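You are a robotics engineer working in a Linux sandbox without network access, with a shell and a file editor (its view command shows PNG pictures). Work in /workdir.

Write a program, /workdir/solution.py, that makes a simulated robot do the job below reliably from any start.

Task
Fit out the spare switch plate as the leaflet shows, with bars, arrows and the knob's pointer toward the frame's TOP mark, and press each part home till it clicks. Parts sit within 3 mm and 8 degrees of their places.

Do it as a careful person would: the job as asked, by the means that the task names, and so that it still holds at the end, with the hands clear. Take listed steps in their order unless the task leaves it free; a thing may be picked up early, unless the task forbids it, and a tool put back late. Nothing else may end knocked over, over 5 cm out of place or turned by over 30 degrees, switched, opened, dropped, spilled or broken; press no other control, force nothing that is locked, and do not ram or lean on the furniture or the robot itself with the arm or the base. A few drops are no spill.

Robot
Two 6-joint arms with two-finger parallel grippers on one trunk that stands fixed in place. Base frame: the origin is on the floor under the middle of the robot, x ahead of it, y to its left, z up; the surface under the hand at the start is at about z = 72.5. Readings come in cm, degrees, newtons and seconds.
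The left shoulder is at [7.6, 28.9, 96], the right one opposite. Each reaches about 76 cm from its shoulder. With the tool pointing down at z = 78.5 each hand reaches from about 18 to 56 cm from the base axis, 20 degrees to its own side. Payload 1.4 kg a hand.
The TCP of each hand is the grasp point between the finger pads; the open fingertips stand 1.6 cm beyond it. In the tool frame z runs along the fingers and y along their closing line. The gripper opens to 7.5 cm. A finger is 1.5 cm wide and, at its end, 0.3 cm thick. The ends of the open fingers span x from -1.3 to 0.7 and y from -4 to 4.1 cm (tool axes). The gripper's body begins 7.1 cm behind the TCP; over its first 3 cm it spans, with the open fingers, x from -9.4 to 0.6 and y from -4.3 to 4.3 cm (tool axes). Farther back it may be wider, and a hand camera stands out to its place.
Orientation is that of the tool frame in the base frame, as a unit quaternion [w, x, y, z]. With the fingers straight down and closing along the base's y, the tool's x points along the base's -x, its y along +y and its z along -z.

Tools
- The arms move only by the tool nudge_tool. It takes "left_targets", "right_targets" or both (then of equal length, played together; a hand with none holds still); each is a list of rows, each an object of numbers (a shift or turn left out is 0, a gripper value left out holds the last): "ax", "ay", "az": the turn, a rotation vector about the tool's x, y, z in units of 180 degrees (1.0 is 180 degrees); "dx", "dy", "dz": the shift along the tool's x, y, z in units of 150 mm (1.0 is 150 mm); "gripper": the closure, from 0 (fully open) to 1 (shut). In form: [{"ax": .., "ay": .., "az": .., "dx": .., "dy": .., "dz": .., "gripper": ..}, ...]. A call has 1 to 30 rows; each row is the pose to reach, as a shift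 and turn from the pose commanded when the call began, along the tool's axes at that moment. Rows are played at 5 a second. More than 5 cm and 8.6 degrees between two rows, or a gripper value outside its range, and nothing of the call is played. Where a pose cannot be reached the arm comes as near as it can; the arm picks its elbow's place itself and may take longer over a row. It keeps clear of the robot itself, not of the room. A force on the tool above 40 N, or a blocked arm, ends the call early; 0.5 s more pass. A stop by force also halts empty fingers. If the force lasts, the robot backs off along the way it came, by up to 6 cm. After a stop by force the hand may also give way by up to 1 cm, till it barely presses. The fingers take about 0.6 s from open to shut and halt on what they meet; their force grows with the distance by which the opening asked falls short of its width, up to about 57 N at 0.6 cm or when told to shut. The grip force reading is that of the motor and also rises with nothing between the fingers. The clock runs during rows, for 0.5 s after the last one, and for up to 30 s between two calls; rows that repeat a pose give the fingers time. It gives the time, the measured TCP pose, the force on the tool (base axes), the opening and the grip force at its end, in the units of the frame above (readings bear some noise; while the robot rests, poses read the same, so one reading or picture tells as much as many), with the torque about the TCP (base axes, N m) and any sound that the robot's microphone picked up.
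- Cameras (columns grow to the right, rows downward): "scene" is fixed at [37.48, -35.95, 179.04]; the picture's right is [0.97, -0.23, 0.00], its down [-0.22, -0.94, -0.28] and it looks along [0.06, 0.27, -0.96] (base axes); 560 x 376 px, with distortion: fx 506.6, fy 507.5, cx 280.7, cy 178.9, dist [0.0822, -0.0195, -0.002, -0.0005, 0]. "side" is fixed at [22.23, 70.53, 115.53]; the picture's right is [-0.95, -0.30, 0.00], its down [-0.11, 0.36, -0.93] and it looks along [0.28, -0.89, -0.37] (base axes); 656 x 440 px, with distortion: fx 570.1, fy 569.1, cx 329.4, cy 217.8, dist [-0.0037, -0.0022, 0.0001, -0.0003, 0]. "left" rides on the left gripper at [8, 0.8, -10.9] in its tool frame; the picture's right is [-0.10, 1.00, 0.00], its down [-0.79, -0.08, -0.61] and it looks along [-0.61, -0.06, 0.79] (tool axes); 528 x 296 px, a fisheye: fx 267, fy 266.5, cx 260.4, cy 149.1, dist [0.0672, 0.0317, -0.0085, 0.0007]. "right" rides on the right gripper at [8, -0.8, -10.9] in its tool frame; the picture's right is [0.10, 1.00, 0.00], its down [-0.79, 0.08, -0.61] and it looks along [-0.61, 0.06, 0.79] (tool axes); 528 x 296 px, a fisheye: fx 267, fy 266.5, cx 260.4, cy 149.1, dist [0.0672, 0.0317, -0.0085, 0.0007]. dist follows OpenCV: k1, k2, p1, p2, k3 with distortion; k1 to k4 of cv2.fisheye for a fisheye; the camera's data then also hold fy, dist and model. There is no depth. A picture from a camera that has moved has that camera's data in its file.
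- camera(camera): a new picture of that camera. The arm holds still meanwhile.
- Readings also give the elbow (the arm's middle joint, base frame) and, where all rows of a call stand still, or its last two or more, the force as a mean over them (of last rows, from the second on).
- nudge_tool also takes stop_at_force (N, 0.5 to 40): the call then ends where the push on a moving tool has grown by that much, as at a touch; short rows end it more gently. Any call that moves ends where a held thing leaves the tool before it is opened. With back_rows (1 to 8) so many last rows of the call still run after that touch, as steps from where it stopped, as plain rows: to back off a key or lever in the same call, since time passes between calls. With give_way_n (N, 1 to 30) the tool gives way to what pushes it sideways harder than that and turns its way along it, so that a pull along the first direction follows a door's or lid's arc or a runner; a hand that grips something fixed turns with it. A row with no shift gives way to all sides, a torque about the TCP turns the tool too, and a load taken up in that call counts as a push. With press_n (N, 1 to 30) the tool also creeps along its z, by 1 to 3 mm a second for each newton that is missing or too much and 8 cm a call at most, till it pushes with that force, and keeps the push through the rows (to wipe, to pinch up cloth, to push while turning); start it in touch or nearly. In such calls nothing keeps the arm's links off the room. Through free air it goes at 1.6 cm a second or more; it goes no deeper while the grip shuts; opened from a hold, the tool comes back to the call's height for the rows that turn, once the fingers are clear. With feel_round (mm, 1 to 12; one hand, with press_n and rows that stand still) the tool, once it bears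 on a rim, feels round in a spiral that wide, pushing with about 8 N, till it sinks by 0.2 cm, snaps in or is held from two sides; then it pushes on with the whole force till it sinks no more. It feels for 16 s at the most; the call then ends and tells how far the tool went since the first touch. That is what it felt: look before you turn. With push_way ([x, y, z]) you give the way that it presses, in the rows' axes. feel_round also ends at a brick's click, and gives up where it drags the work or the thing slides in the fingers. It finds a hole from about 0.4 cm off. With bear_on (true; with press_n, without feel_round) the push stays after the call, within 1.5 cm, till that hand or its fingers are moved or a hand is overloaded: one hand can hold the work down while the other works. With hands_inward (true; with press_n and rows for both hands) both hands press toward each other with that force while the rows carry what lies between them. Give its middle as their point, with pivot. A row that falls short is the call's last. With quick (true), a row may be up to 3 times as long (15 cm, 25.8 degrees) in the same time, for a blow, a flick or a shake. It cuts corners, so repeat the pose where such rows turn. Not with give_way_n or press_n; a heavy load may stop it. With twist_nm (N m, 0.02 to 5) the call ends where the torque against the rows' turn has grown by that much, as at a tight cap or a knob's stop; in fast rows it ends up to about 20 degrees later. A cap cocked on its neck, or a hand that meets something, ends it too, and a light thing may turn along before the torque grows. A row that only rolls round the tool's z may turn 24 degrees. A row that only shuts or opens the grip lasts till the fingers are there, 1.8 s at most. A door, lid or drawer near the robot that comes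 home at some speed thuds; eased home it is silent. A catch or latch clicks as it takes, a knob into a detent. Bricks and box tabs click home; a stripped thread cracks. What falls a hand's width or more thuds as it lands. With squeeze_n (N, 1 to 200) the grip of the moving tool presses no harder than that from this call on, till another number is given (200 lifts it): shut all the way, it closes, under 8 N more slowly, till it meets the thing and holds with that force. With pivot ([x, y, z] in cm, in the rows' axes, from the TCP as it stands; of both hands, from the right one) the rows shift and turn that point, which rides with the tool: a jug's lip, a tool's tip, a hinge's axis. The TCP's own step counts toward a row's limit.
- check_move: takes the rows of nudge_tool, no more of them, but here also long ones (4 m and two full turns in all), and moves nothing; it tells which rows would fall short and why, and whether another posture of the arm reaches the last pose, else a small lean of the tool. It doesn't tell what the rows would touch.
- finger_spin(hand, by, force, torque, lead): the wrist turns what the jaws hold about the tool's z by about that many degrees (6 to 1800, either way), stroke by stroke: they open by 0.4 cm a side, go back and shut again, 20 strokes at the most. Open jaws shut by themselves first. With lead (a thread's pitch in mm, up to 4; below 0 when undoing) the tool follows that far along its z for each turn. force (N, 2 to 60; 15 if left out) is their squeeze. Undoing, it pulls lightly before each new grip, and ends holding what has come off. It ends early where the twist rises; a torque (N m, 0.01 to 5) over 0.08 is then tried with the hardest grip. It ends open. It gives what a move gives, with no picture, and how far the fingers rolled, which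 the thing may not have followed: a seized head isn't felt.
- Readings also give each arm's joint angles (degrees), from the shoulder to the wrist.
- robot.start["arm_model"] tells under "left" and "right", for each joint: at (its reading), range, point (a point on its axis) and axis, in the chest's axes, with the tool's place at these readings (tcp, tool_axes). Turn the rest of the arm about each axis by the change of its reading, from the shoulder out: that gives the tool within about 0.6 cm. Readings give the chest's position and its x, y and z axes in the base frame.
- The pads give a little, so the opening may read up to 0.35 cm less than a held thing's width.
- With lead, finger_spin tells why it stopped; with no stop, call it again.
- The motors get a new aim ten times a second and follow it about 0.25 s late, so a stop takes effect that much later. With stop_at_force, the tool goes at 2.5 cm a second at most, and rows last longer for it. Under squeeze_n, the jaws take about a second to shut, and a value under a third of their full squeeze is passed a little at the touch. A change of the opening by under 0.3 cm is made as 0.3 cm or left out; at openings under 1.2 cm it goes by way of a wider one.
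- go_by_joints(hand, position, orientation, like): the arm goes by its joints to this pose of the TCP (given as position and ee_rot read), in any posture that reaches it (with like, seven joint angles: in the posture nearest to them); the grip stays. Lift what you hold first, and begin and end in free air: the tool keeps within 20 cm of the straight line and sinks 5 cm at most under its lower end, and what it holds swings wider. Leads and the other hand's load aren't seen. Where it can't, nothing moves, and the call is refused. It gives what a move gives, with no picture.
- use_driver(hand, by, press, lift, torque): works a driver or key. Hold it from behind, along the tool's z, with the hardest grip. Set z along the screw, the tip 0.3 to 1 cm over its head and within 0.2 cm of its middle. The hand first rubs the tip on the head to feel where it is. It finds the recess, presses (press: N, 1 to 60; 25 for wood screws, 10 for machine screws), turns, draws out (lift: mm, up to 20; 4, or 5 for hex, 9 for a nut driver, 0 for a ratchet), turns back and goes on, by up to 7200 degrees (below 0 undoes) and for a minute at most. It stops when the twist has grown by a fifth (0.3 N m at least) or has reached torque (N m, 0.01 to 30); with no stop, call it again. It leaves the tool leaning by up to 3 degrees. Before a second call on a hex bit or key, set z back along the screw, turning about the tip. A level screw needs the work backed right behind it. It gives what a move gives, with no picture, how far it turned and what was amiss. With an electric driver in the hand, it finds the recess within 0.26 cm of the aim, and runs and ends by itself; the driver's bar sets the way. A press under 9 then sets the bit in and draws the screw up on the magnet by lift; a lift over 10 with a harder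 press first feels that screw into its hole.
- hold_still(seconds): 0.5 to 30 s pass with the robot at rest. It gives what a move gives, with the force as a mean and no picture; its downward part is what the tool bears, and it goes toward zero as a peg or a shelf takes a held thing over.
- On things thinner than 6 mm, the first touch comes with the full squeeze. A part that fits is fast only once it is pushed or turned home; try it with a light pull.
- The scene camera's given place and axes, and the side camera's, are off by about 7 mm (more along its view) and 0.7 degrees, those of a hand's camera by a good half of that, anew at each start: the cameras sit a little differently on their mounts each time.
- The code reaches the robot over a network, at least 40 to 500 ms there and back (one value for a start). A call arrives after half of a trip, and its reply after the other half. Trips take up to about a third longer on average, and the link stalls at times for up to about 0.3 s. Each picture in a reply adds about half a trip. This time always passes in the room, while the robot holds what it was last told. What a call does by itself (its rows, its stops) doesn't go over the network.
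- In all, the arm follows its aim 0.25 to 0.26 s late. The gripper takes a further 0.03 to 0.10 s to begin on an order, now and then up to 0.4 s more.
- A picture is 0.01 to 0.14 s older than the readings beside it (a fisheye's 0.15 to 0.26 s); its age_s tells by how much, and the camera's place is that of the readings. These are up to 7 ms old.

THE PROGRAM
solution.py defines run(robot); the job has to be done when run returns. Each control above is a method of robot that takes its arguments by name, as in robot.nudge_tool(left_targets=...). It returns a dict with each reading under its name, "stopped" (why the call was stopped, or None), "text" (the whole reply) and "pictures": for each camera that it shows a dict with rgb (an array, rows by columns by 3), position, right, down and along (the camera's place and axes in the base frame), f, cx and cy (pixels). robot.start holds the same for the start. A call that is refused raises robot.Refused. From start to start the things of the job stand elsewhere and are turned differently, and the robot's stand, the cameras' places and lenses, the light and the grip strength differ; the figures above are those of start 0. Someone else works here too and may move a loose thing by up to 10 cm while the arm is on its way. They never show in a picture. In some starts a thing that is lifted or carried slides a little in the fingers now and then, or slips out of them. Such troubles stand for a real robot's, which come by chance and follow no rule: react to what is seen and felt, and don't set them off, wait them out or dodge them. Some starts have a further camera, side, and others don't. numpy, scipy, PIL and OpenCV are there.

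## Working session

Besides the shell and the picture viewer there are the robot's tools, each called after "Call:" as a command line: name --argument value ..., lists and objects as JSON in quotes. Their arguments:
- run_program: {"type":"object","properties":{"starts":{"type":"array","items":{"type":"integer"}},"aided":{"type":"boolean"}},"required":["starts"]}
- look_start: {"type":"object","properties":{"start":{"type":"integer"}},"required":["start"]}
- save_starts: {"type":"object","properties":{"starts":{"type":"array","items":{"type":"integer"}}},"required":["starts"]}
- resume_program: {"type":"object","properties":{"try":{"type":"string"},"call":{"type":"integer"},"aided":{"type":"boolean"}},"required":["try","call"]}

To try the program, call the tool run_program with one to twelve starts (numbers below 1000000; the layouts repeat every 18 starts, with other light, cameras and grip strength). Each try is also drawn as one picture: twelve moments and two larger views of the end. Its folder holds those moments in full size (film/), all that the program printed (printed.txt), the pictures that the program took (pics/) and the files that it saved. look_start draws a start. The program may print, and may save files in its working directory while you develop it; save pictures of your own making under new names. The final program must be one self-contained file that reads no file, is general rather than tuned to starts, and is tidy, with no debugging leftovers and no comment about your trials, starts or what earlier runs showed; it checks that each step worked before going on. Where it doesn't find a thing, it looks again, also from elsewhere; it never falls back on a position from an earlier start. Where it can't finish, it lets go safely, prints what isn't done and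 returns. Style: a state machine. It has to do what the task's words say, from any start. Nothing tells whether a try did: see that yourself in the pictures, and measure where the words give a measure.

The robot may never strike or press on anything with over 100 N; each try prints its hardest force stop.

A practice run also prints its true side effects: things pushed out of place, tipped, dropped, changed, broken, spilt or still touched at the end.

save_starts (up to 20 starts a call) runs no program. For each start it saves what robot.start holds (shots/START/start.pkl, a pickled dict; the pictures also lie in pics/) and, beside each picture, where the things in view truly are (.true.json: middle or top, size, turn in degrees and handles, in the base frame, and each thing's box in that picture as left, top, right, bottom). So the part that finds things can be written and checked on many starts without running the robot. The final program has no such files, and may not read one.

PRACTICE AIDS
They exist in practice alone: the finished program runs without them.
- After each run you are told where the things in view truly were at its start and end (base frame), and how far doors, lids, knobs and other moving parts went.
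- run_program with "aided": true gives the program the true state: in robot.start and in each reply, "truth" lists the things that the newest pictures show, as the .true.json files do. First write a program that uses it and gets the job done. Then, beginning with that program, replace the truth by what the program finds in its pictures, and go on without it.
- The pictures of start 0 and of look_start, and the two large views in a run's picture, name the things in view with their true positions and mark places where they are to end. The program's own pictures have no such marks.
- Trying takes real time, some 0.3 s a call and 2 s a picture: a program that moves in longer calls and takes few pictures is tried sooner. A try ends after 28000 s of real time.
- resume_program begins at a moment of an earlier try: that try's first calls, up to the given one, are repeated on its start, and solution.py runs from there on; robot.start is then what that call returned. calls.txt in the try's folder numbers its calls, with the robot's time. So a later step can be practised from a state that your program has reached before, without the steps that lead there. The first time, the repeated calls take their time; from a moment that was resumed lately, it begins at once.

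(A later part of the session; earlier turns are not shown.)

```bash
cd /workdir; cat src/p7.py; cat x/rec.py
```

```text
# ---------------------------------------------------------------- the job

class Job:
    """The state machine. Each state is a method that gives the next one."""
    PATIENCE = 20

    def __init__(self, robot):
        self.bench = Bench(robot)
        self.rig, self.things = self.bench.rig, self.bench.things
        self.name = self.arm = self.plan = self.way = None
        self.counts, self.shunned, self.silent = collections.Counter(), [], []
        self.troubles = Trouble, robot.Refused, np.linalg.LinAlgError

    def run(self, state):
        while state:
            self.counts[state.__name__] += 1
            try:
                state = state() if self.counts[state.__name__] <= self.PATIENCE else self.finish()
            except self.troubles as trouble:
                print(f'{self.name or "setting up"}: {trouble}')
                state = self.recover

    def find_all(self, parking):
        for arm in self.bench.arms.values():
            self.bench.park(arm, parking)
        view = self.bench.scene_view()
        self.bench.recheck(view)
        locate(view, self.things, WORK_AREA, self.name is not None, self.bench.refuted)
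        return view

    def lies_on_table(self):
        return SHAPES[self.name].bottom(self.things[self.name]) < TABLE + 0.4

    def approach(self, tool):
        """Hovers over a pose at the part and looks again. Gives that pose as corrected, or None if the part has been moved."""
        before = self.things[self.name]
        self.bench.travel(self.arm, self.rig.joints(self.arm.hand, shift(z=4.5) @ tool), 7.5)
        self.arm.settle(self.arm.aimed, np.inf)
        if self.bench.observe(self.arm, self.name, False) and np.less(apart(before, self.things[self.name]), (1.0, 8)).all():
            return self.things[self.name] @ inv(before) @ tool
        return None

    def let_go(self, play):
        arm, name, T, width = self.bench.held
        arm.relax()
        self.things[name], self.bench.held = arm.tool @ T, None
        arm.grip(max(width + play, 1.3))
        arm.line(shift(z=4.5) @ arm.aimed, step=1.2)

    def set_out(self, may_seat):
        """Takes the held part to above its seat, or else to above a place on the table."""
        arm, _, T, width = self.bench.held
        bonus = 2 + 3 * max(self.counts['set_down'] - 2, 0) if may_seat else -np.inf
        self.way = self.plan.destination(arm.hand, inv(T), width, bonus)
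        if not len(self.way):
            raise Trouble('it can be put down nowhere')
        self.bench.travel(arm, self.rig.joints(arm.hand, shift(z=2.0) @ self.way[0] @ inv(T)))

    def hover(self, T):
        """Steers the held part to a pose above its seat. Tells whether both were seen there."""
        self.bench.watch(self.arm)
        self.arm.settle(T @ inv(self.bench.held.T))
        return self.bench.watch(self.arm)

    def offset(self):
        """Where the held part is seen to be, from its seat."""
        self.bench.watch(self.arm)
        LOG.append(('seen', off_seat(self.name, self.things, self.arm.tool @ self.bench.held.T) * [1, 1, 1, 57.3, 57.3, 57.3], self.arm.reply[self.arm.hand + '_contact_force']))
        return off_seat(self.name, self.things, self.arm.tool @ self.bench.held.T)[:3]

    def misplaced(self):
        """Whether the part, as last seen, is beside its seat or askew in it."""
        off = off_seat(self.name, self.things, self.things[self.name])
        tilt, yaw, height = np.degrees(np.hypot(*off[3:5])), np.degrees(abs(off[5])), max(off[2], 0)
        highest = 0.47 if self.name == 'cover' else FITS[self.name].caught + 0.3
        return np.hypot(*off[:2]) > 0.3 + 0.1 * height or tilt > 7 + 5 * height or yaw > 6 or height > highest

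    # the states

    def calibrate(self):
        """Finds the things, and learns the errors of both arms from the frame."""
        bench = self.bench
        for arm in bench.arms.values():
            bench.measure_mount(arm)
        view = self.find_all(1 - self.counts['calibrate'] % 2)
        if 'frame' not in self.things:
            raise Trouble('the frame is not to be seen')
        bench.level_scene(view)
        for hand, arm in bench.arms.items():
            side = np.sign(SHOULDERS[hand][1])
            if sum(bench.sight_frame(arm, side * heading, steep) for heading, steep in ((-80, 50), (-20, 60), (30, 70), (-40, 35))) < 2:
                del self.things['frame']
                raise Trouble(f'the {hand} camera does not find the frame')
        return self.choose

    def choose(self):
        """Takes the leaflet's next part."""
        self.name = next((name for name in LEAFLET if name not in self.bench.seated), None)
        self.counts, self.shunned, self.bench.refuted = collections.Counter(), [], []
        return self.survey if self.name else self.finish

    def survey(self):
        """Looks over the table, and searches for whatever is no longer where it was."""
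        self.bench.recheck(self.bench.scene_view())
        if set(THINGS) - set(self.things):
            self.find_all(0)
        if self.name not in self.things:
            self.find_all(1)
        return self.look if self.name in self.things else self.sweep

    def sweep(self):
        """Searches the table with the hand cameras, and last the part's seat if it has been there."""
        bench = self.bench
        for y, x in [(y, x) for k, y in enumerate(range(-45, 46, 18)) for x in (28, 48, 68)[::(-1) ** k]]:
            arm, q = bench.viewpoint(np.array([x, y, TABLE]), bench.arms.values(), 27.0)
            bench.travel(arm, q, 7.5)
            locate(bench.hand_view(arm), self.things, (x - 12, x + 12, y - 11, y + 11), True, bench.refuted)
            if self.name in self.things:
                return self.look
        bench.refuted = []
        if not self.counts['insert']:
            raise Trouble('it is not to be found')
        self.things[self.name] = seat_of(self.name, self.things)
        return self.check

    def look(self):
        """Measures the part from close by."""
        steepness = (75, 60, 45)[self.counts['survey'] % 3]
        arm, q = self.bench.viewpoint(self.bench.middle(self.name), self.bench.arms.values(), steepness=steepness)
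        self.bench.travel(arm, q, 7.5)
        if self.bench.observe(arm, self.name, True):
            return self.grasp
        return self.sweep if self.counts['survey'] % 3 == 0 else self.survey

    def grasp(self):
        """Takes the part in the grip that leads best to its seat."""
        bench, name = self.bench, self.name
        self.plan = Plan(self.rig, name, self.things, self.shunned)
        pick = self.plan.first_grip(self.things[name])
        if (pick is None or self.counts['misses'] > 2) and name != 'cover' and self.lies_on_table():
            return self.fetch
        if pick is None:
            raise Trouble('no hand can take it')
        arm = self.arm = bench.arms[pick.hand]
        LOG.append(('pick', pick.hand, pick.width, self.rig.joints(pick.hand, pick.tool), xf(pick.grip, (0, 0, TIP)), pick.grip[:3, 2]))
        self.shunned.append((pick.hand, pick.tool))
        self.counts['misses'] += 1
        tool = self.approach(pick.tool)
        if tool is None:
            return self.look if name in self.things else self.survey
        arm.grip(pick.width + Plan.PLAY + 0.3)
        arm.settle(tool, 0.2 if name in CAPS else 0.35)
        if kind(name) in ('cover', 'rocker'):
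            bench.align_with(arm, name)
            if apart(tool, arm.tool)[0] > 0.2:
                arm.settle(tool, 0.2)
        miss = (inv(arm.tool) @ tool)[:3, 3]
        if np.linalg.norm(miss) > 0.6:
            raise Trouble('the fingers do not get round it')
        arm.grip(pick.width - 0.8 if pick.width > 2 else 0)
        LOG.append(('gripped', miss, arm.opening))
        if not -0.45 < arm.opening - pick.width < 0.3:
            arm.grip(max(arm.opening, pick.width) + Plan.PLAY)
            raise Trouble('the fingers did not shut on it as they should')
        arm.grip(0)
        del self.things[name]
        for each in bench.arms.values():
            each.clicks = 0
        bench.held = Held(arm, name, pose(p=miss * (1, 0, 1)) @ inv(pick.grip), arm.opening)
        arm.line(shift(z=4.5) @ arm.aimed, step=1.0)
        self.shunned.pop()
        self.counts['misses'] = self.counts['with this grip'] = 0
        return self.carry

    def fetch(self):
        """Draws a part that cannot be taken where it lies to a better place."""
        drag, self.counts['misses'] = self.plan.drag(self.things[self.name]), 0
        if drag is None:
            raise Trouble('no hand can reach it')
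        hand, tool, way, force = drag
        arm = self.arm = self.bench.arms[hand]
        LOG.append(('drag', hand, self.rig.joints(hand, tool), way, force))
        tool = self.approach(tool)
        if tool is not None:
            arm.grip(0)
            arm.settle(shift(z=1.2) @ tool)
            arm.line(shift(z=-0.8) @ tool, step=0.5)
            postures = paced(hand, arm.straight(tool, pose(p=way) @ tool), 0.7, 3)
            aims = [pushing(hand, q, TIP * UP, -force * UP) for q in postures]
            arm.play(np.vstack([np.linspace(arm.aim, aims[0], 6), aims]), lag=np.inf)
            LOG.append(('dragged', (arm.tool - tool)[:3, 3], arm.reply[hand + '_contact_force']))
            self.things[self.name] = shift(*(arm.tool - tool)[:2, 3]) @ self.things[self.name]
            arm.line(shift(z=4.5) @ arm.tool, step=1.0)
        return self.look if self.name in self.things else self.survey

    def carry(self):
        """Sees how the part sits in the fingers, and takes it to its seat or to where it is to be gripped anew."""
        self.counts['with this grip'] += 1
        self.set_out(self.bench.measure_held() is not None and self.counts['with this grip'] <= 5)
        if (self.bench.measure_held() or 0) > 0.4:
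            return self.carry
        return self.set_down if len(self.way) == 1 else self.gauge if self.name in CAPS else self.insert

    def set_down(self):
        """Puts the part down."""
        tool, shape = self.way[0] @ inv(self.bench.held.T), SHAPES[self.name]
        self.arm.line(shift(z=0.8) @ tool, step=1.0)
        self.arm.line(shift(z=-0.6) @ tool, step=0.4)
        self.let_go(Plan.PLAY)
        self.things[self.name] = at_rest(shape, self.things[self.name], self.things)
        self.shunned += [(self.arm.hand, tool)] * (not self.lies_on_table())
        return self.look

    def gauge(self):
        """Rests a small part on the rim of its seat, to feel how far from the camera it sits in the fingers."""
        bench, arm, level = self.bench, self.arm, pose(self.way[-1, :3, :3], self.way[0, :3, 3])
        if not self.hover(level):
            return self.carry
        arm.line(shift(z=-2.5) @ level @ inv(bench.held.T), step=0.4)
        error = self.offset()[2] - FITS[self.name].rim
        sight = bench.held.T[:3, 3] - self.rig.errors(arm.hand)[2][:3, 3]
        bench.held = bench.held._replace(T=pose(p=-sight * np.clip(error, -0.5, 0.5) / (arm.tool[2, :3] @ sight)) @ bench.held.T)
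        arm.line(level @ inv(bench.held.T), self.way[0] @ inv(bench.held.T), step=1.0)
        return self.insert

    def insert(self):
        """Steers the part over its seat, and slides it in."""
        bench, arm = self.bench, self.arm
        if not self.hover(self.way[0]):
            return self.carry
        LOG.append(('hover', between(self.way[0], arm.tool @ bench.held.T) * [1, 1, 1, 57.3, 57.3, 57.3]))
        seat = seat_of(self.name, self.things)
        forces = way_in(self.name, np.sign((inv(seat) @ self.way[0])[1, 3]))[1] @ seat[:3, :3].T
        tools = [arm.overdone(T @ inv(bench.held.T), T[:3, 3], force) for T, force in zip(self.way[1:], forces[1:])]
        arm.line(tools[0], step=0.35)
        LOG.append(('on', off_seat(self.name, self.things, arm.tool @ bench.held.T) * [1, 1, 1, 57.3, 57.3, 57.3], arm.reply[arm.hand + '_contact_force']))
        arm.line(*tools[1:], step=0.35 if len(tools) < 5 else 0.7, lag=4.0)
        x, y, z = self.offset()
        if z < FITS[self.name].caught and np.hypot(x, y) < (1.6 if self.name == 'cover' else 0.7):
            self.let_go(0.6)
            self.counts['presses'] = 0
            return self.check if arm.clicks else self.press
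        self.shunned.append((arm.hand, self.way[-1] @ inv(bench.held.T)))
        self.plan = Plan(self.rig, self.name, self.things, self.shunned)
        arm.line(shift(z=2.5) @ arm.tool, step=0.8)
        return self.carry

    def press(self):
        """Presses the part home with the fingertips; the long cover at one place after another."""
        bench, name, fit = self.bench, self.name, FITS[self.name]
        self.counts['presses'] += 1
        along = (6, 0, -6)[self.counts['presses'] % 3] * (name == 'cover')
        arm, tool, touch = bench.fingertips(name, (along, 0, fit.face), fit.opening, fit.skew)
        self.arm = arm
        LOG.append(('tips', arm.hand, self.rig.joints(arm.hand, tool)))
        bench.travel(arm, self.rig.joints(arm.hand, shift(z=4.0) @ tool), max(fit.opening, 4.5))
        if not (bench.inspect(arm, name) or self.counts['check']) or self.misplaced():
            return self.check
        arm.grip(fit.opening)
        arm.line(shift(z=-0.3) @ tool, step=0.8)
        arm.press(touch, PRESS)
        arm.line(shift(z=4.0) @ tool, step=1.2)
        return self.check

    def nudge(self):
        """Pushes a cover that lies on the modules from its lower side, till it bears on them and drops."""
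        bench, seat = self.bench, seat_of('cover', self.things)
        lie = inv(seat) @ self.things['cover']
        lean = lie[:2, 3] + (7.5, 2.5) * lie[:2, 2]
        axis = np.abs(lean).argmax()
        outward = np.sign(lean[axis]) * np.eye(3)[axis]
        edge, gap = outward * SHAPES['cover'].high - 0.8 * UP, 2.0 + abs(lie[axis, 3])
        arm, tool, _ = bench.fingertips('cover', edge + gap * outward, 0, 90)
        self.arm, self.counts['presses'], inward = arm, 0, -seat[:3, :3] @ outward
        LOG.append(('nudge', arm.hand, lean, outward, self.rig.joints(arm.hand, tool)))
        bench.travel(arm, self.rig.joints(arm.hand, shift(z=4.0) @ tool), 0)
        arm.settle(tool, 0.5)
        arm.line(arm.overdone(pose(p=(gap - 0.5) * inward) @ tool, xf(seat, edge), 3 * inward), step=0.35, lag=4.0)
        LOG.append(('nudged', (inv(seat) @ arm.tool - inv(seat) @ tool)[:3, 3], gap, arm.reply[arm.hand + '_contact_force']))
        arm.line(tool, shift(z=4.0) @ tool, step=1.0)
        self.things['cover'] = pose(p=abs(lie[axis, 3]) * inward) @ self.things['cover']
        return self.check

    def check(self):
        """Sees whether the part has clicked and sits in its place."""
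        bench, name = self.bench, self.name
        self.arm.grip(7.5)
        seen = bench.inspect(self.arm, name)
        for steepness in (80, 50):
            if not seen or self.misplaced():
                self.arm, q = bench.viewpoint(bench.middle(name), bench.arms.values(), 17.0, steepness=steepness)
                bench.travel(self.arm, q, 7.5)
                seen |= bench.inspect(self.arm, name)
        if not seen:
            del self.things[name]
            return self.survey
        off, presses = off_seat(name, self.things, self.things[name]), self.counts['presses']
        slidable = name == 'cover' and np.hypot(*off[:2]) < 2.5 and self.counts['nudge'] < 6 * self.counts['insert']
        if self.misplaced():
            return self.nudge if slidable else self.grasp
        clicked = any(arm.clicks for arm in bench.arms.values())
        if off[2] < 0.25 + 0.05 * presses * clicked and (clicked or presses > 5):
            self.things[name] = seat_of(name, self.things)
            bench.seated.append(name)
            self.silent += [name] * (not clicked)
            return self.choose
        perched = off[2] > 0.3 and not clicked and presses > 0
        return self.nudge if perched and slidable else self.grasp if perched and presses % 3 == 0 else self.press

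    def recover(self):
        """Gets clear after a step that failed."""
        bench = self.bench
        if bench.held:
            bench.held.arm.grip(0)
            if bench.held.arm.opening < 0.2:
                bench.held = None
        for arm in bench.arms.values():
            if arm.tool[2, 3] < TABLE + 9:
                arm.line(shift(z=4.0) @ arm.aimed, step=1.0)
        if bench.held or not self.name:
            return self.carry if bench.held else self.calibrate
        at_seat = self.name in self.things and not self.misplaced()
        return self.check if at_seat else self.survey

    def finish(self):
        """Puts down whatever is held, takes the hands clear, and tells what is not done."""
        with contextlib.suppress(*self.troubles):
            if self.bench.held:
                self.set_out(False)
                self.set_down()
        for arm in self.bench.arms.values():
            with contextlib.suppress(*self.troubles):
                arm.grip(7.5)
                self.bench.park(arm)
        left = [name for name in LEAFLET if name not in self.bench.seated]
        if self.silent:
            print('In place, but not heard to click: ' + ', '.join(self.silent))
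        if left:
            print('Not fitted: ' + ', '.join(left))
        if not left + self.silent:
            print('The switch plate is fitted out.')


def run(robot):
    job = Job(robot)
    job.run(job.calibrate)

import pickle, time, os
np.set_printoptions(precision=2,suppress=True,linewidth=200)
S6=np.array([1,1,1,57.3,57.3,57.3])
def flush():
    rc=[l for l in LOG if l[0]=='recheck']
    if rc: print('    recheck',' '.join(f'{l[1]}:{l[2]}/{l[3]}' for l in sorted(rc,key=lambda l:l[2])[:4]))
    for l in LOG:
        if l[0]!='recheck': print('   ',*l)
    LOG.clear()
def say(*a): flush(); print(*a)
class Recorder:
    """dev only"""
    def __init__(s,robot): s.r=robot; s.start=robot.start; s.Refused=robot.Refused; s.n=0; s.log=[]; s.t=robot.start['t']
    def __getattr__(s,n):
        def call(**kw):
            r=getattr(s.r,n)(**kw); s.n+=1; s.log.append((n,kw,{k:v for k,v in r.items() if k!='pictures'})); s.t=r.get('t',s.t)
            odd={k:v for k,v in r.items() if k not in('t','pictures','text','stopped') and not k.startswith(('left_','right_','chest')) and 'joints allow' not in k and k!='stops so far'}
            if odd and n!='camera': LOG.append(('ODD',s.n,odd))
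            return r
        return call
    def save(s): pickle.dump(s.log,open('rec.pkl','wb'))
def bright(img): return (np.clip(img[...,::-1]/255*1.4,0,1)**.75*255).astype(np.uint8)
def overlay(view,items,scale=2):
    im=cv2.resize(bright(view.image),None,fx=scale,fy=scale,interpolation=cv2.INTER_CUBIC); scene=[(s,inv(view.T)@T) for s,T in items]
    for i,(sh,T) in enumerate(scene):
        idx,n=visible_edges(view,scene,i,.3)
        for u in view.project(xf(T,sh.edge[idx])): cv2.circle(im,tuple(np.round(((u+.5)*scale-.5)*8).astype(int)),5,(0,255,0) if i==0 else (0,0,255),-1,cv2.LINE_AA,3)
    return im
_refine=Bench.refine
def refine(s,arm,view,bodies,*a,**k):
    g=_refine(s,arm,view,bodies,*a,**k); cv2.imwrite(f'o{s.robot.n:04d}.jpg',overlay(view,[(b.shape,b.T) for b in bodies])[:470,150:900]); return g
Bench.refine=refine
_hv=Bench.hand_view
def hand_view(s,arm): s.last=_hv(s,arm); return s.last
Bench.hand_view=hand_view
_mh=Bench.measure_held
def measure_held(s):
    try: return _mh(s)
    finally: cv2.imwrite(f'o{s.robot.n:04d}.jpg',overlay(s.last,[(SHAPES[s.held.name],s.held.arm.tool@s.held.T)])[:470,150:900])
Bench.measure_held=measure_held
def keep(job,state):
    b=job.bench; h=b.held and (b.held.arm.hand,)+tuple(b.held[1:]); os.makedirs('st',exist_ok=True)
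    pickle.dump(dict(things=b.things,seated=b.seated,tc=b.table_colours,se=b.scene_error,rig=b.rig.__dict__,held=h,aims={k:a.aim for k,a in b.arms.items()},n=b.robot.n,state=state,
        name=job.name,arm=job.arm and job.arm.hand,way=job.way,counts=job.counts,shunned=[tuple(p) for p in job.shunned]),open(f'st/{b.robot.n}.pkl','wb'))
def restore(job,path):
    d=pickle.load(open(path,'rb')); b=job.bench; b.things.update(d['things']); b.seated,b.table_colours,b.scene_error=d['seated'],d['tc'],d['se']; b.rig.__dict__.update(d['rig'])
    h=d['held']; b.held=h and Held(b.arms[h[0]],*h[1:]); b.robot.n=d['n']
    for k,a in b.arms.items(): a.aim=d['aims'][k]
    job.name,job.arm,job.way,job.counts,job.shunned=d['name'],b.arms.get(d['arm']),d['way'],d['counts'],[p[:2] for p in d['shunned']]
    if job.name and h: job.plan=Plan(b.rig,job.name,b.things,job.shunned)
    return getattr(job,d['state'])
def werr(A,B):
    """B relative to A in world axes"""
    return np.r_[B[:3,3]-A[:3,3],np.degrees(rotvec(B[:3,:3]@A[:3,:3].T))]
class Stop(Exception): pass
CFG={}
def traced(name):
    f=getattr(Job,name)
    def g(s):
        say(f'[{s.bench.robot.n} t={s.bench.robot.t:.0f} cpu={time.process_time():.0f}] {s.name} {name}'); keep(s,name)
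        if name=='recover':
            CFG['troubles']=CFG.get('troubles',99)-1
            if CFG['troubles']<0: raise Stop
        if (s.name,name)==CFG.get('until') or s.counts[name]>CFG.get('repeat',99): raise Stop
        try: return f(s)
        finally: flush()
    g.__name__=name; setattr(Job,name,g)
for _n in [n for n in vars(Job) if n[0]!='_' and callable(getattr(Job,n)) and getattr(Job,n).__code__.co_argcount==1 and n not in ('offset','lies_on_table','misplaced','clicked') and not isinstance(vars(Job)[n],property)]: traced(_n)
import builtins,re
LINES=[]
AB=dict(calibrate='CAL',choose='',survey='sv',sweep='SWEEP',look='lk',grasp='gr',fetch='FETCH',nudge='NUDGE',carry='ca',set_down='sd',gauge='ga',insert='in',press='pr',check='ck',recover='RECOVER',finish='FIN')
def summary(lines,every=False):
    out=[]; cur=None; line=''
    plain=lambda line: re.fullmatch(r' (sv lk gr ca( sd lk gr ca)?( ga)? in pr \* ck|CAL.0.)',line.split(':',1)[1])
    for l in lines:
        m=re.match(r'\[(\d+) t=(\d+) cpu=(\d+)\] (.*) (\w+)$',l)
        if m:
            n,t,cpu,name,st=m.groups()
            if st=='choose': continue
            if name!=cur:
                if line and (every or not plain(line)): out.append(line)
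                cur=name; line=f'{name} @{n}:'
            a=AB.get(st,st); line+=' '+a+(f'({n})' if a.isupper() or line.split().count(a)>=1+(st in('look','grasp','carry')) else '')
        elif l.startswith('    ODD'): line+=' *' if "'snap'" in l else '' if 'left the tool' in l else ' {'+l.strip()[4:70]+'}'
        elif not l.startswith(' '): line+=' <'+l.strip().replace('; the commanded pose is now the measured one','')[:90]+'>'
    return '\n'.join(out+[line])
def run(robot):
    global print
    print=lambda *a: LINES.append(' '.join(map(str,a)))
    robot=Recorder(robot); job=Job(robot)
    try: job.run(restore(job,'/workdir/runs/%s/st/%d.pkl'%CFG['resume']) if 'resume' in CFG else job.calibrate)
    except Stop: say('STOPPED')
    finally: flush(); robot.save(); open('log.txt','w').write('\n'.join(LINES)+'\n'); builtins.print(summary(LINES))
```

```bash
cd /workdir; cp -r src /tmp/src_ctx13; cat t43.py; cat off.py
```

```text
exec(open('off.py').read())
import resource
for run,n in (('038_start74',237),('038_start74',260),('035_start38',242),('029_start20',164),('035_start38',444),('038_start79',924)):
    job,state=load(run,n); b=job.bench; T=b.things[job.name]
    t=time.time(); p=Plan(b.rig,job.name,b.things,[])
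    print(run,n,job.name,state.__name__,xf(T,SHAPES[job.name].centre),'pick',p.first_grip(T) is not None,[len(p.hooks(h,T,f)[0]) for h in SHOULDERS for f in (3,0)])
    for k in range(3):
        d=p.drag(T)
        if d is None: print('  none'); continue
        h,tool,way,f=d; print('  ',h,'tip',xf(tool,TIP*UP),'z',tool[:3,2],'x',tool[:3,0],b.rig.joints(h,tool),way,f,round(time.time()-t,1),resource.getrusage(0).ru_maxrss/1e3)
"""offline replay: job,state=load('015',114)"""
import glob,json,os,sys,pickle
for f in sorted(glob.glob('/workdir/src/p*.py'))+['/workdir/x/rec.py']: exec(compile(open(f).read(),f,'exec'))
os.makedirs('/tmp/off',exist_ok=True); os.chdir('/tmp/off')
def load_pic(f):
    d=json.load(open(f[:-4]+'.json')); d['rgb']=cv2.imread(f)[...,::-1].copy(); return d
class Offline:
    class Refused(Exception): pass
    def __init__(s,run,n):
        s.dir=glob.glob(f'/workdir/runs/{run}*')[0]; s.log=pickle.load(open(s.dir+'/rec.pkl','rb'))
        s.base=min(int(os.path.basename(f)[:-4]) for f in glob.glob(s.dir+'/st/*.pkl'))
        cams=[i for i,e in enumerate(s.log) if e[0]=='camera']; files=sorted(glob.glob(s.dir+'/pics/*.png'),key=lambda f:int(os.path.basename(f).split('_')[0]))[-len(cams):]
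        s.files=dict(zip(cams,files)); s.k=n-s.base; s.start=next(e[2] for e in s.log[:s.k][::-1]+s.log if 'left_position' in e[2])
    def nudge_tool(s,**kw):
        if s.k>=len(s.log): raise Stop
        if s.log[s.k][0]!='camera': s.k+=1
        return next(e[2] for e in s.log[:s.k][::-1] if 'left_position' in e[2])
    def hold_still(s,**kw):
        if s.k<len(s.log) and s.log[s.k][0]=='hold_still': s.k+=1
        return next(e[2] for e in s.log[:s.k][::-1]+[(0,0,s.start)] if 'left_position' in e[2])
    def camera(s,camera):
        while s.log[s.k][0]!='camera': s.k+=1
        s.k+=1; assert s.log[s.k-1][1]['camera']==camera; return {'pictures':{camera:load_pic(s.files[s.k-1])}}
def load(run,n):
    r=Offline(run,n); job=Job(Recorder(r)); return job,restore(job,f'{r.dir}/st/{n}.pkl')
def at(run,n):
    """job ready to take the picture of call n"""
    d=glob.glob(f'/workdir/runs/{run}*')[0]; m=max(k for k in (int(os.path.basename(f)[:-4]) for f in glob.glob(d+'/st/*.pkl')) if k<n)
    job,_=load(run,m); r=job.bench.robot.r; r.k=n-1-r.base; job.bench.robot.n=n-1
    for a in job.bench.arms.values(): a.note(next(e[2] for e in r.log[:r.k][::-1]+[(0,0,r.start)] if 'left_position' in e[2])); a.aim=a.q
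    return job,job.bench,job.bench.arms.get(r.log[r.k][1]['camera'])
def show(view,items,f='/workdir/v/o.jpg'): cv2.imwrite(f,overlay(view,items))
```

```bash
cd /workdir; grep -n "drag\|fetch\|FETCH" runs/041_start92/log.txt runs/041_start110/log.txt | head -60; cat t46.py; cat sh.py
```

```text
runs/041_start92/log.txt:206:[270 t=444 cpu=40] yellow switch fetch
runs/041_start92/log.txt:207:    drag left [-11.94  80.83  38.13  16.82 -12.16  86.66] [-4.17 23.64  0.  ] 0
runs/041_start92/log.txt:213:    dragged [-4.23 23.55 -0.19] [-2.6, -1.3, -0.3]
runs/041_start92/log.txt:224:[296 t=501 cpu=46] yellow switch fetch
runs/041_start92/log.txt:225:    drag left [ -5.43  82.64  34.55  23.17   5.85 -95.07] [-2.95 16.74  0.  ] 0
runs/041_start92/log.txt:231:    dragged [-3.   16.66 -0.31] [2.4, 0.2, -0.8]
runs/041_start92/log.txt:242:[320 t=558 cpu=53] yellow switch fetch
runs/041_start92/log.txt:243:    drag left [ -5.69  83.56  32.37  22.   -18.18  92.32] [-4.17 23.64  0.  ] 0
runs/041_start92/log.txt:249:    dragged [-3.99 23.62  0.51] [3.3, 0.6, -0.1]
runs/041_start92/log.txt:263:[405 t=704 cpu=63] yellow switch fetch
runs/041_start92/log.txt:264:    drag left [-6.89 83.24 34.28 20.16 -9.72 97.45] [-2.95 16.74  0.  ] 0
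runs/041_start92/log.txt:270:    dragged [-2.97 16.6  -0.27] [0.7, -0.2, -0.4]
runs/041_start92/log.txt:281:[429 t=756 cpu=69] yellow switch fetch
runs/041_start92/log.txt:282:    drag left [  -4.96   85.72   28.82   25.02   16.97 -105.67] [ 0. 12.  0.] 0
runs/041_start92/log.txt:288:    dragged [-0.06 11.94 -0.11] [13.5, 0.8, -4.3]
runs/041_start110/log.txt:204:[262 t=434 cpu=39] yellow switch fetch
runs/041_start110/log.txt:205:    drag left [-11.77  85.83  28.01  21.88 -11.78  85.69] [-4.17 23.64  0.  ] 0
runs/041_start110/log.txt:212:    dragged [-4.24 23.7  -0.14] [-10.5, -3.1, 1.6]
runs/041_start110/log.txt:223:[287 t=493 cpu=45] yellow switch fetch
runs/041_start110/log.txt:224:    drag left [ -3.23  83.7   31.78  19.18 -17.48  76.98] [-8.21 22.55  0.  ] 0
runs/041_start110/log.txt:230:    dragged [-8.04 22.5  -0.33] [4.2, 0.9, -1.1]
runs/041_start110/log.txt:241:[312 t=549 cpu=52] yellow switch fetch
runs/041_start110/log.txt:242:    drag left [ -3.43  82.66  34.65  16.09 -12.58  75.97] [-5.81 15.97  0.  ] 0
runs/041_start110/log.txt:248:    dragged [-5.67 16.07 -0.53] [8.5, 1.8, -2.9]
runs/041_start110/log.txt:262:[394 t=686 cpu=61] yellow switch fetch
runs/041_start110/log.txt:263:    drag left [ -2.23  85.48  28.42  20.29 -13.97  74.42] [-8.21 22.55  0.  ] 0
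runs/041_start110/log.txt:269:    dragged [-7.98 22.4   0.3 ] [9.0, 5.4, -2.2]
runs/041_start110/log.txt:280:[419 t=743 cpu=68] yellow switch fetch
runs/041_start110/log.txt:281:    drag left [-4.69 84.17 31.1  21.   -2.85 78.94] [0. 8. 0.] 0
runs/041_start110/log.txt:289:    dragged [0.09 7.93 0.38] [-5.9, -0.3, 1.2]
exec(open('off.py').read())
# t46.py RUN n... : overlay of all known things at the picture of call n
run=sys.argv[1]; ims=[]
for n in map(int,sys.argv[2:]):
    d=glob.glob(f'/workdir/runs/{run}*')[0]; log=pickle.load(open(d+'/rec.pkl','rb'))
    while log[n-1][0]!='camera': n+=1
    job,b,arm=at(run,n); view=b.hand_view(arm) if arm else b.scene_view()
    items=[(SHAPES[k],T) for k,T in sorted(b.things.items(),key=lambda e:e[0]!=job.name)]
    print(n,job.name,arm and (arm.hand,arm.q),view.T[:3,3],{k:(xf(T,SHAPES[k].centre),np.degrees(np.arctan2(T[1,0],T[0,0])).round()) for k,T in b.things.items() if k in(job.name,'board')})
    im=overlay(view,items); im=cv2.resize(im,(800,448),interpolation=cv2.INTER_AREA) if arm else im[100:548,200:1000]; cv2.putText(im,str(n),(5,22),0,.7,(0,255,255),2); ims.append(im)
if len(ims)%2 and len(ims)>1: ims.append(ims[0]*0)
cv2.imwrite('/workdir/v/mo.jpg',np.vstack([np.hstack(ims[i:i+2]) for i in range(0,len(ims),2)]))
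"""sh.py RUN from to : printed lines between two call numbers"""
import sys,glob,re
d=glob.glob(f'runs/{sys.argv[1]}*')[0]; a,b=int(sys.argv[2]),int(sys.argv[3]); on=False; skip=sys.argv[4:] 
for l in open((glob.glob(d+'/log.txt')+[d+'/printed.txt'])[0]):
    m=re.match(r'\[(\d+) t=',l)
    if m: on=a<=int(m.group(1))<=b
    if on and not any(l.strip().startswith(s) for s in skip):
        if l.strip().startswith('watch'): l=l.split('[')[0]+'\n'
        print(l[:170].rstrip())
```

```bash
cd /workdir; python3 t46.py 041_start92 266 273 292 299 316 323; ls runs/041_start92/ runs/041_start92/film
```

```text
267 yellow switch None [ 29.76  -4.68 185.37] {'board': (array([67.07, -8.96, 73.55]), np.float64(-65.0)), 'yellow switch': (array([73.38, 19.95, 73.53]), np.float64(-130.0))}
275 yellow switch ('left', array([-11.96,  75.11,  39.61,  21.15, -11.95,  87.01])) [69.11 27.61 86.53] {'board': (array([67.07, -8.96, 73.55]), np.float64(-65.0)), 'yellow switch': (array([73.7 , 19.98, 73.53]), np.float64(-130.0))}
292 yellow switch None [ 29.76  -4.68 185.37] {'board': (array([67.07, -8.96, 73.55]), np.float64(-65.0))}
302 yellow switch ('left', array([ -5.47,  77.59,  33.78,  28.81,   5.67, -95.14])) [66.58 12.24 87.49] {'board': (array([67.07, -8.96, 73.55]), np.float64(-65.0)), 'yellow switch': (array([75.26, 24.67, 73.53]), np.float64(-147.0))}
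317 yellow switch None [ 29.76  -4.68 185.37] {'board': (array([67.07, -8.96, 73.55]), np.float64(-65.0))}
325 yellow switch ('left', array([ -5.58,  78.33,  32.71,  27.1 , -18.45,  92.53])) [70.73 33.48 86.22] {'board': (array([67.07, -8.96, 73.55]), np.float64(-65.0)), 'yellow switch': (array([75.87, 25.66, 73.53]), np.float64(-162.0))}
runs/041_start92/:
calls.txt
film
film.png
log.txt
o0025.jpg
o0028.jpg
o0031.jpg
o0035.jpg
o0040.jpg
o0043.jpg
o0046.jpg
o0051.jpg
o0057.jpg
o0063.jpg
o0072.jpg
o0075.jpg
o0083.jpg
o0089.jpg
o0097.jpg
o0102.jpg
o0104.jpg
o0108.jpg
o0113.jpg
o0119.jpg
o0130.jpg
o0135.jpg
o0140.jpg
o0148.jpg
o0151.jpg
o0153.jpg
o0157.jpg
o0161.jpg
o0167.jpg
o0178.jpg
o0183.jpg
o0188.jpg
o0197.jpg
o0200.jpg
o0202.jpg
o0208.jpg
o0212.jpg
o0216.jpg
o0219.jpg
o0222.jpg
o0226.jpg
o0231.jpg
o0234.jpg
o0237.jpg
o0239.jpg
o0243.jpg
o0247.jpg
o0253.jpg
o0265.jpg
o0270.jpg
o0275.jpg
o0296.jpg
o0302.jpg
o0320.jpg
o0325.jpg
o0405.jpg
o0411.jpg
o0429.jpg
o0434.jpg
pics
printed.txt
rec.pkl
solution.py
st

runs/041_start92/film:
00_0s.png
01_28s.png
02_80s.png
03_115s.png
04_195s.png
05_263s.png
06_395s.png
07_492s.png
08_580s.png
09_681s.png
10_742s.png
11_790s.png
```

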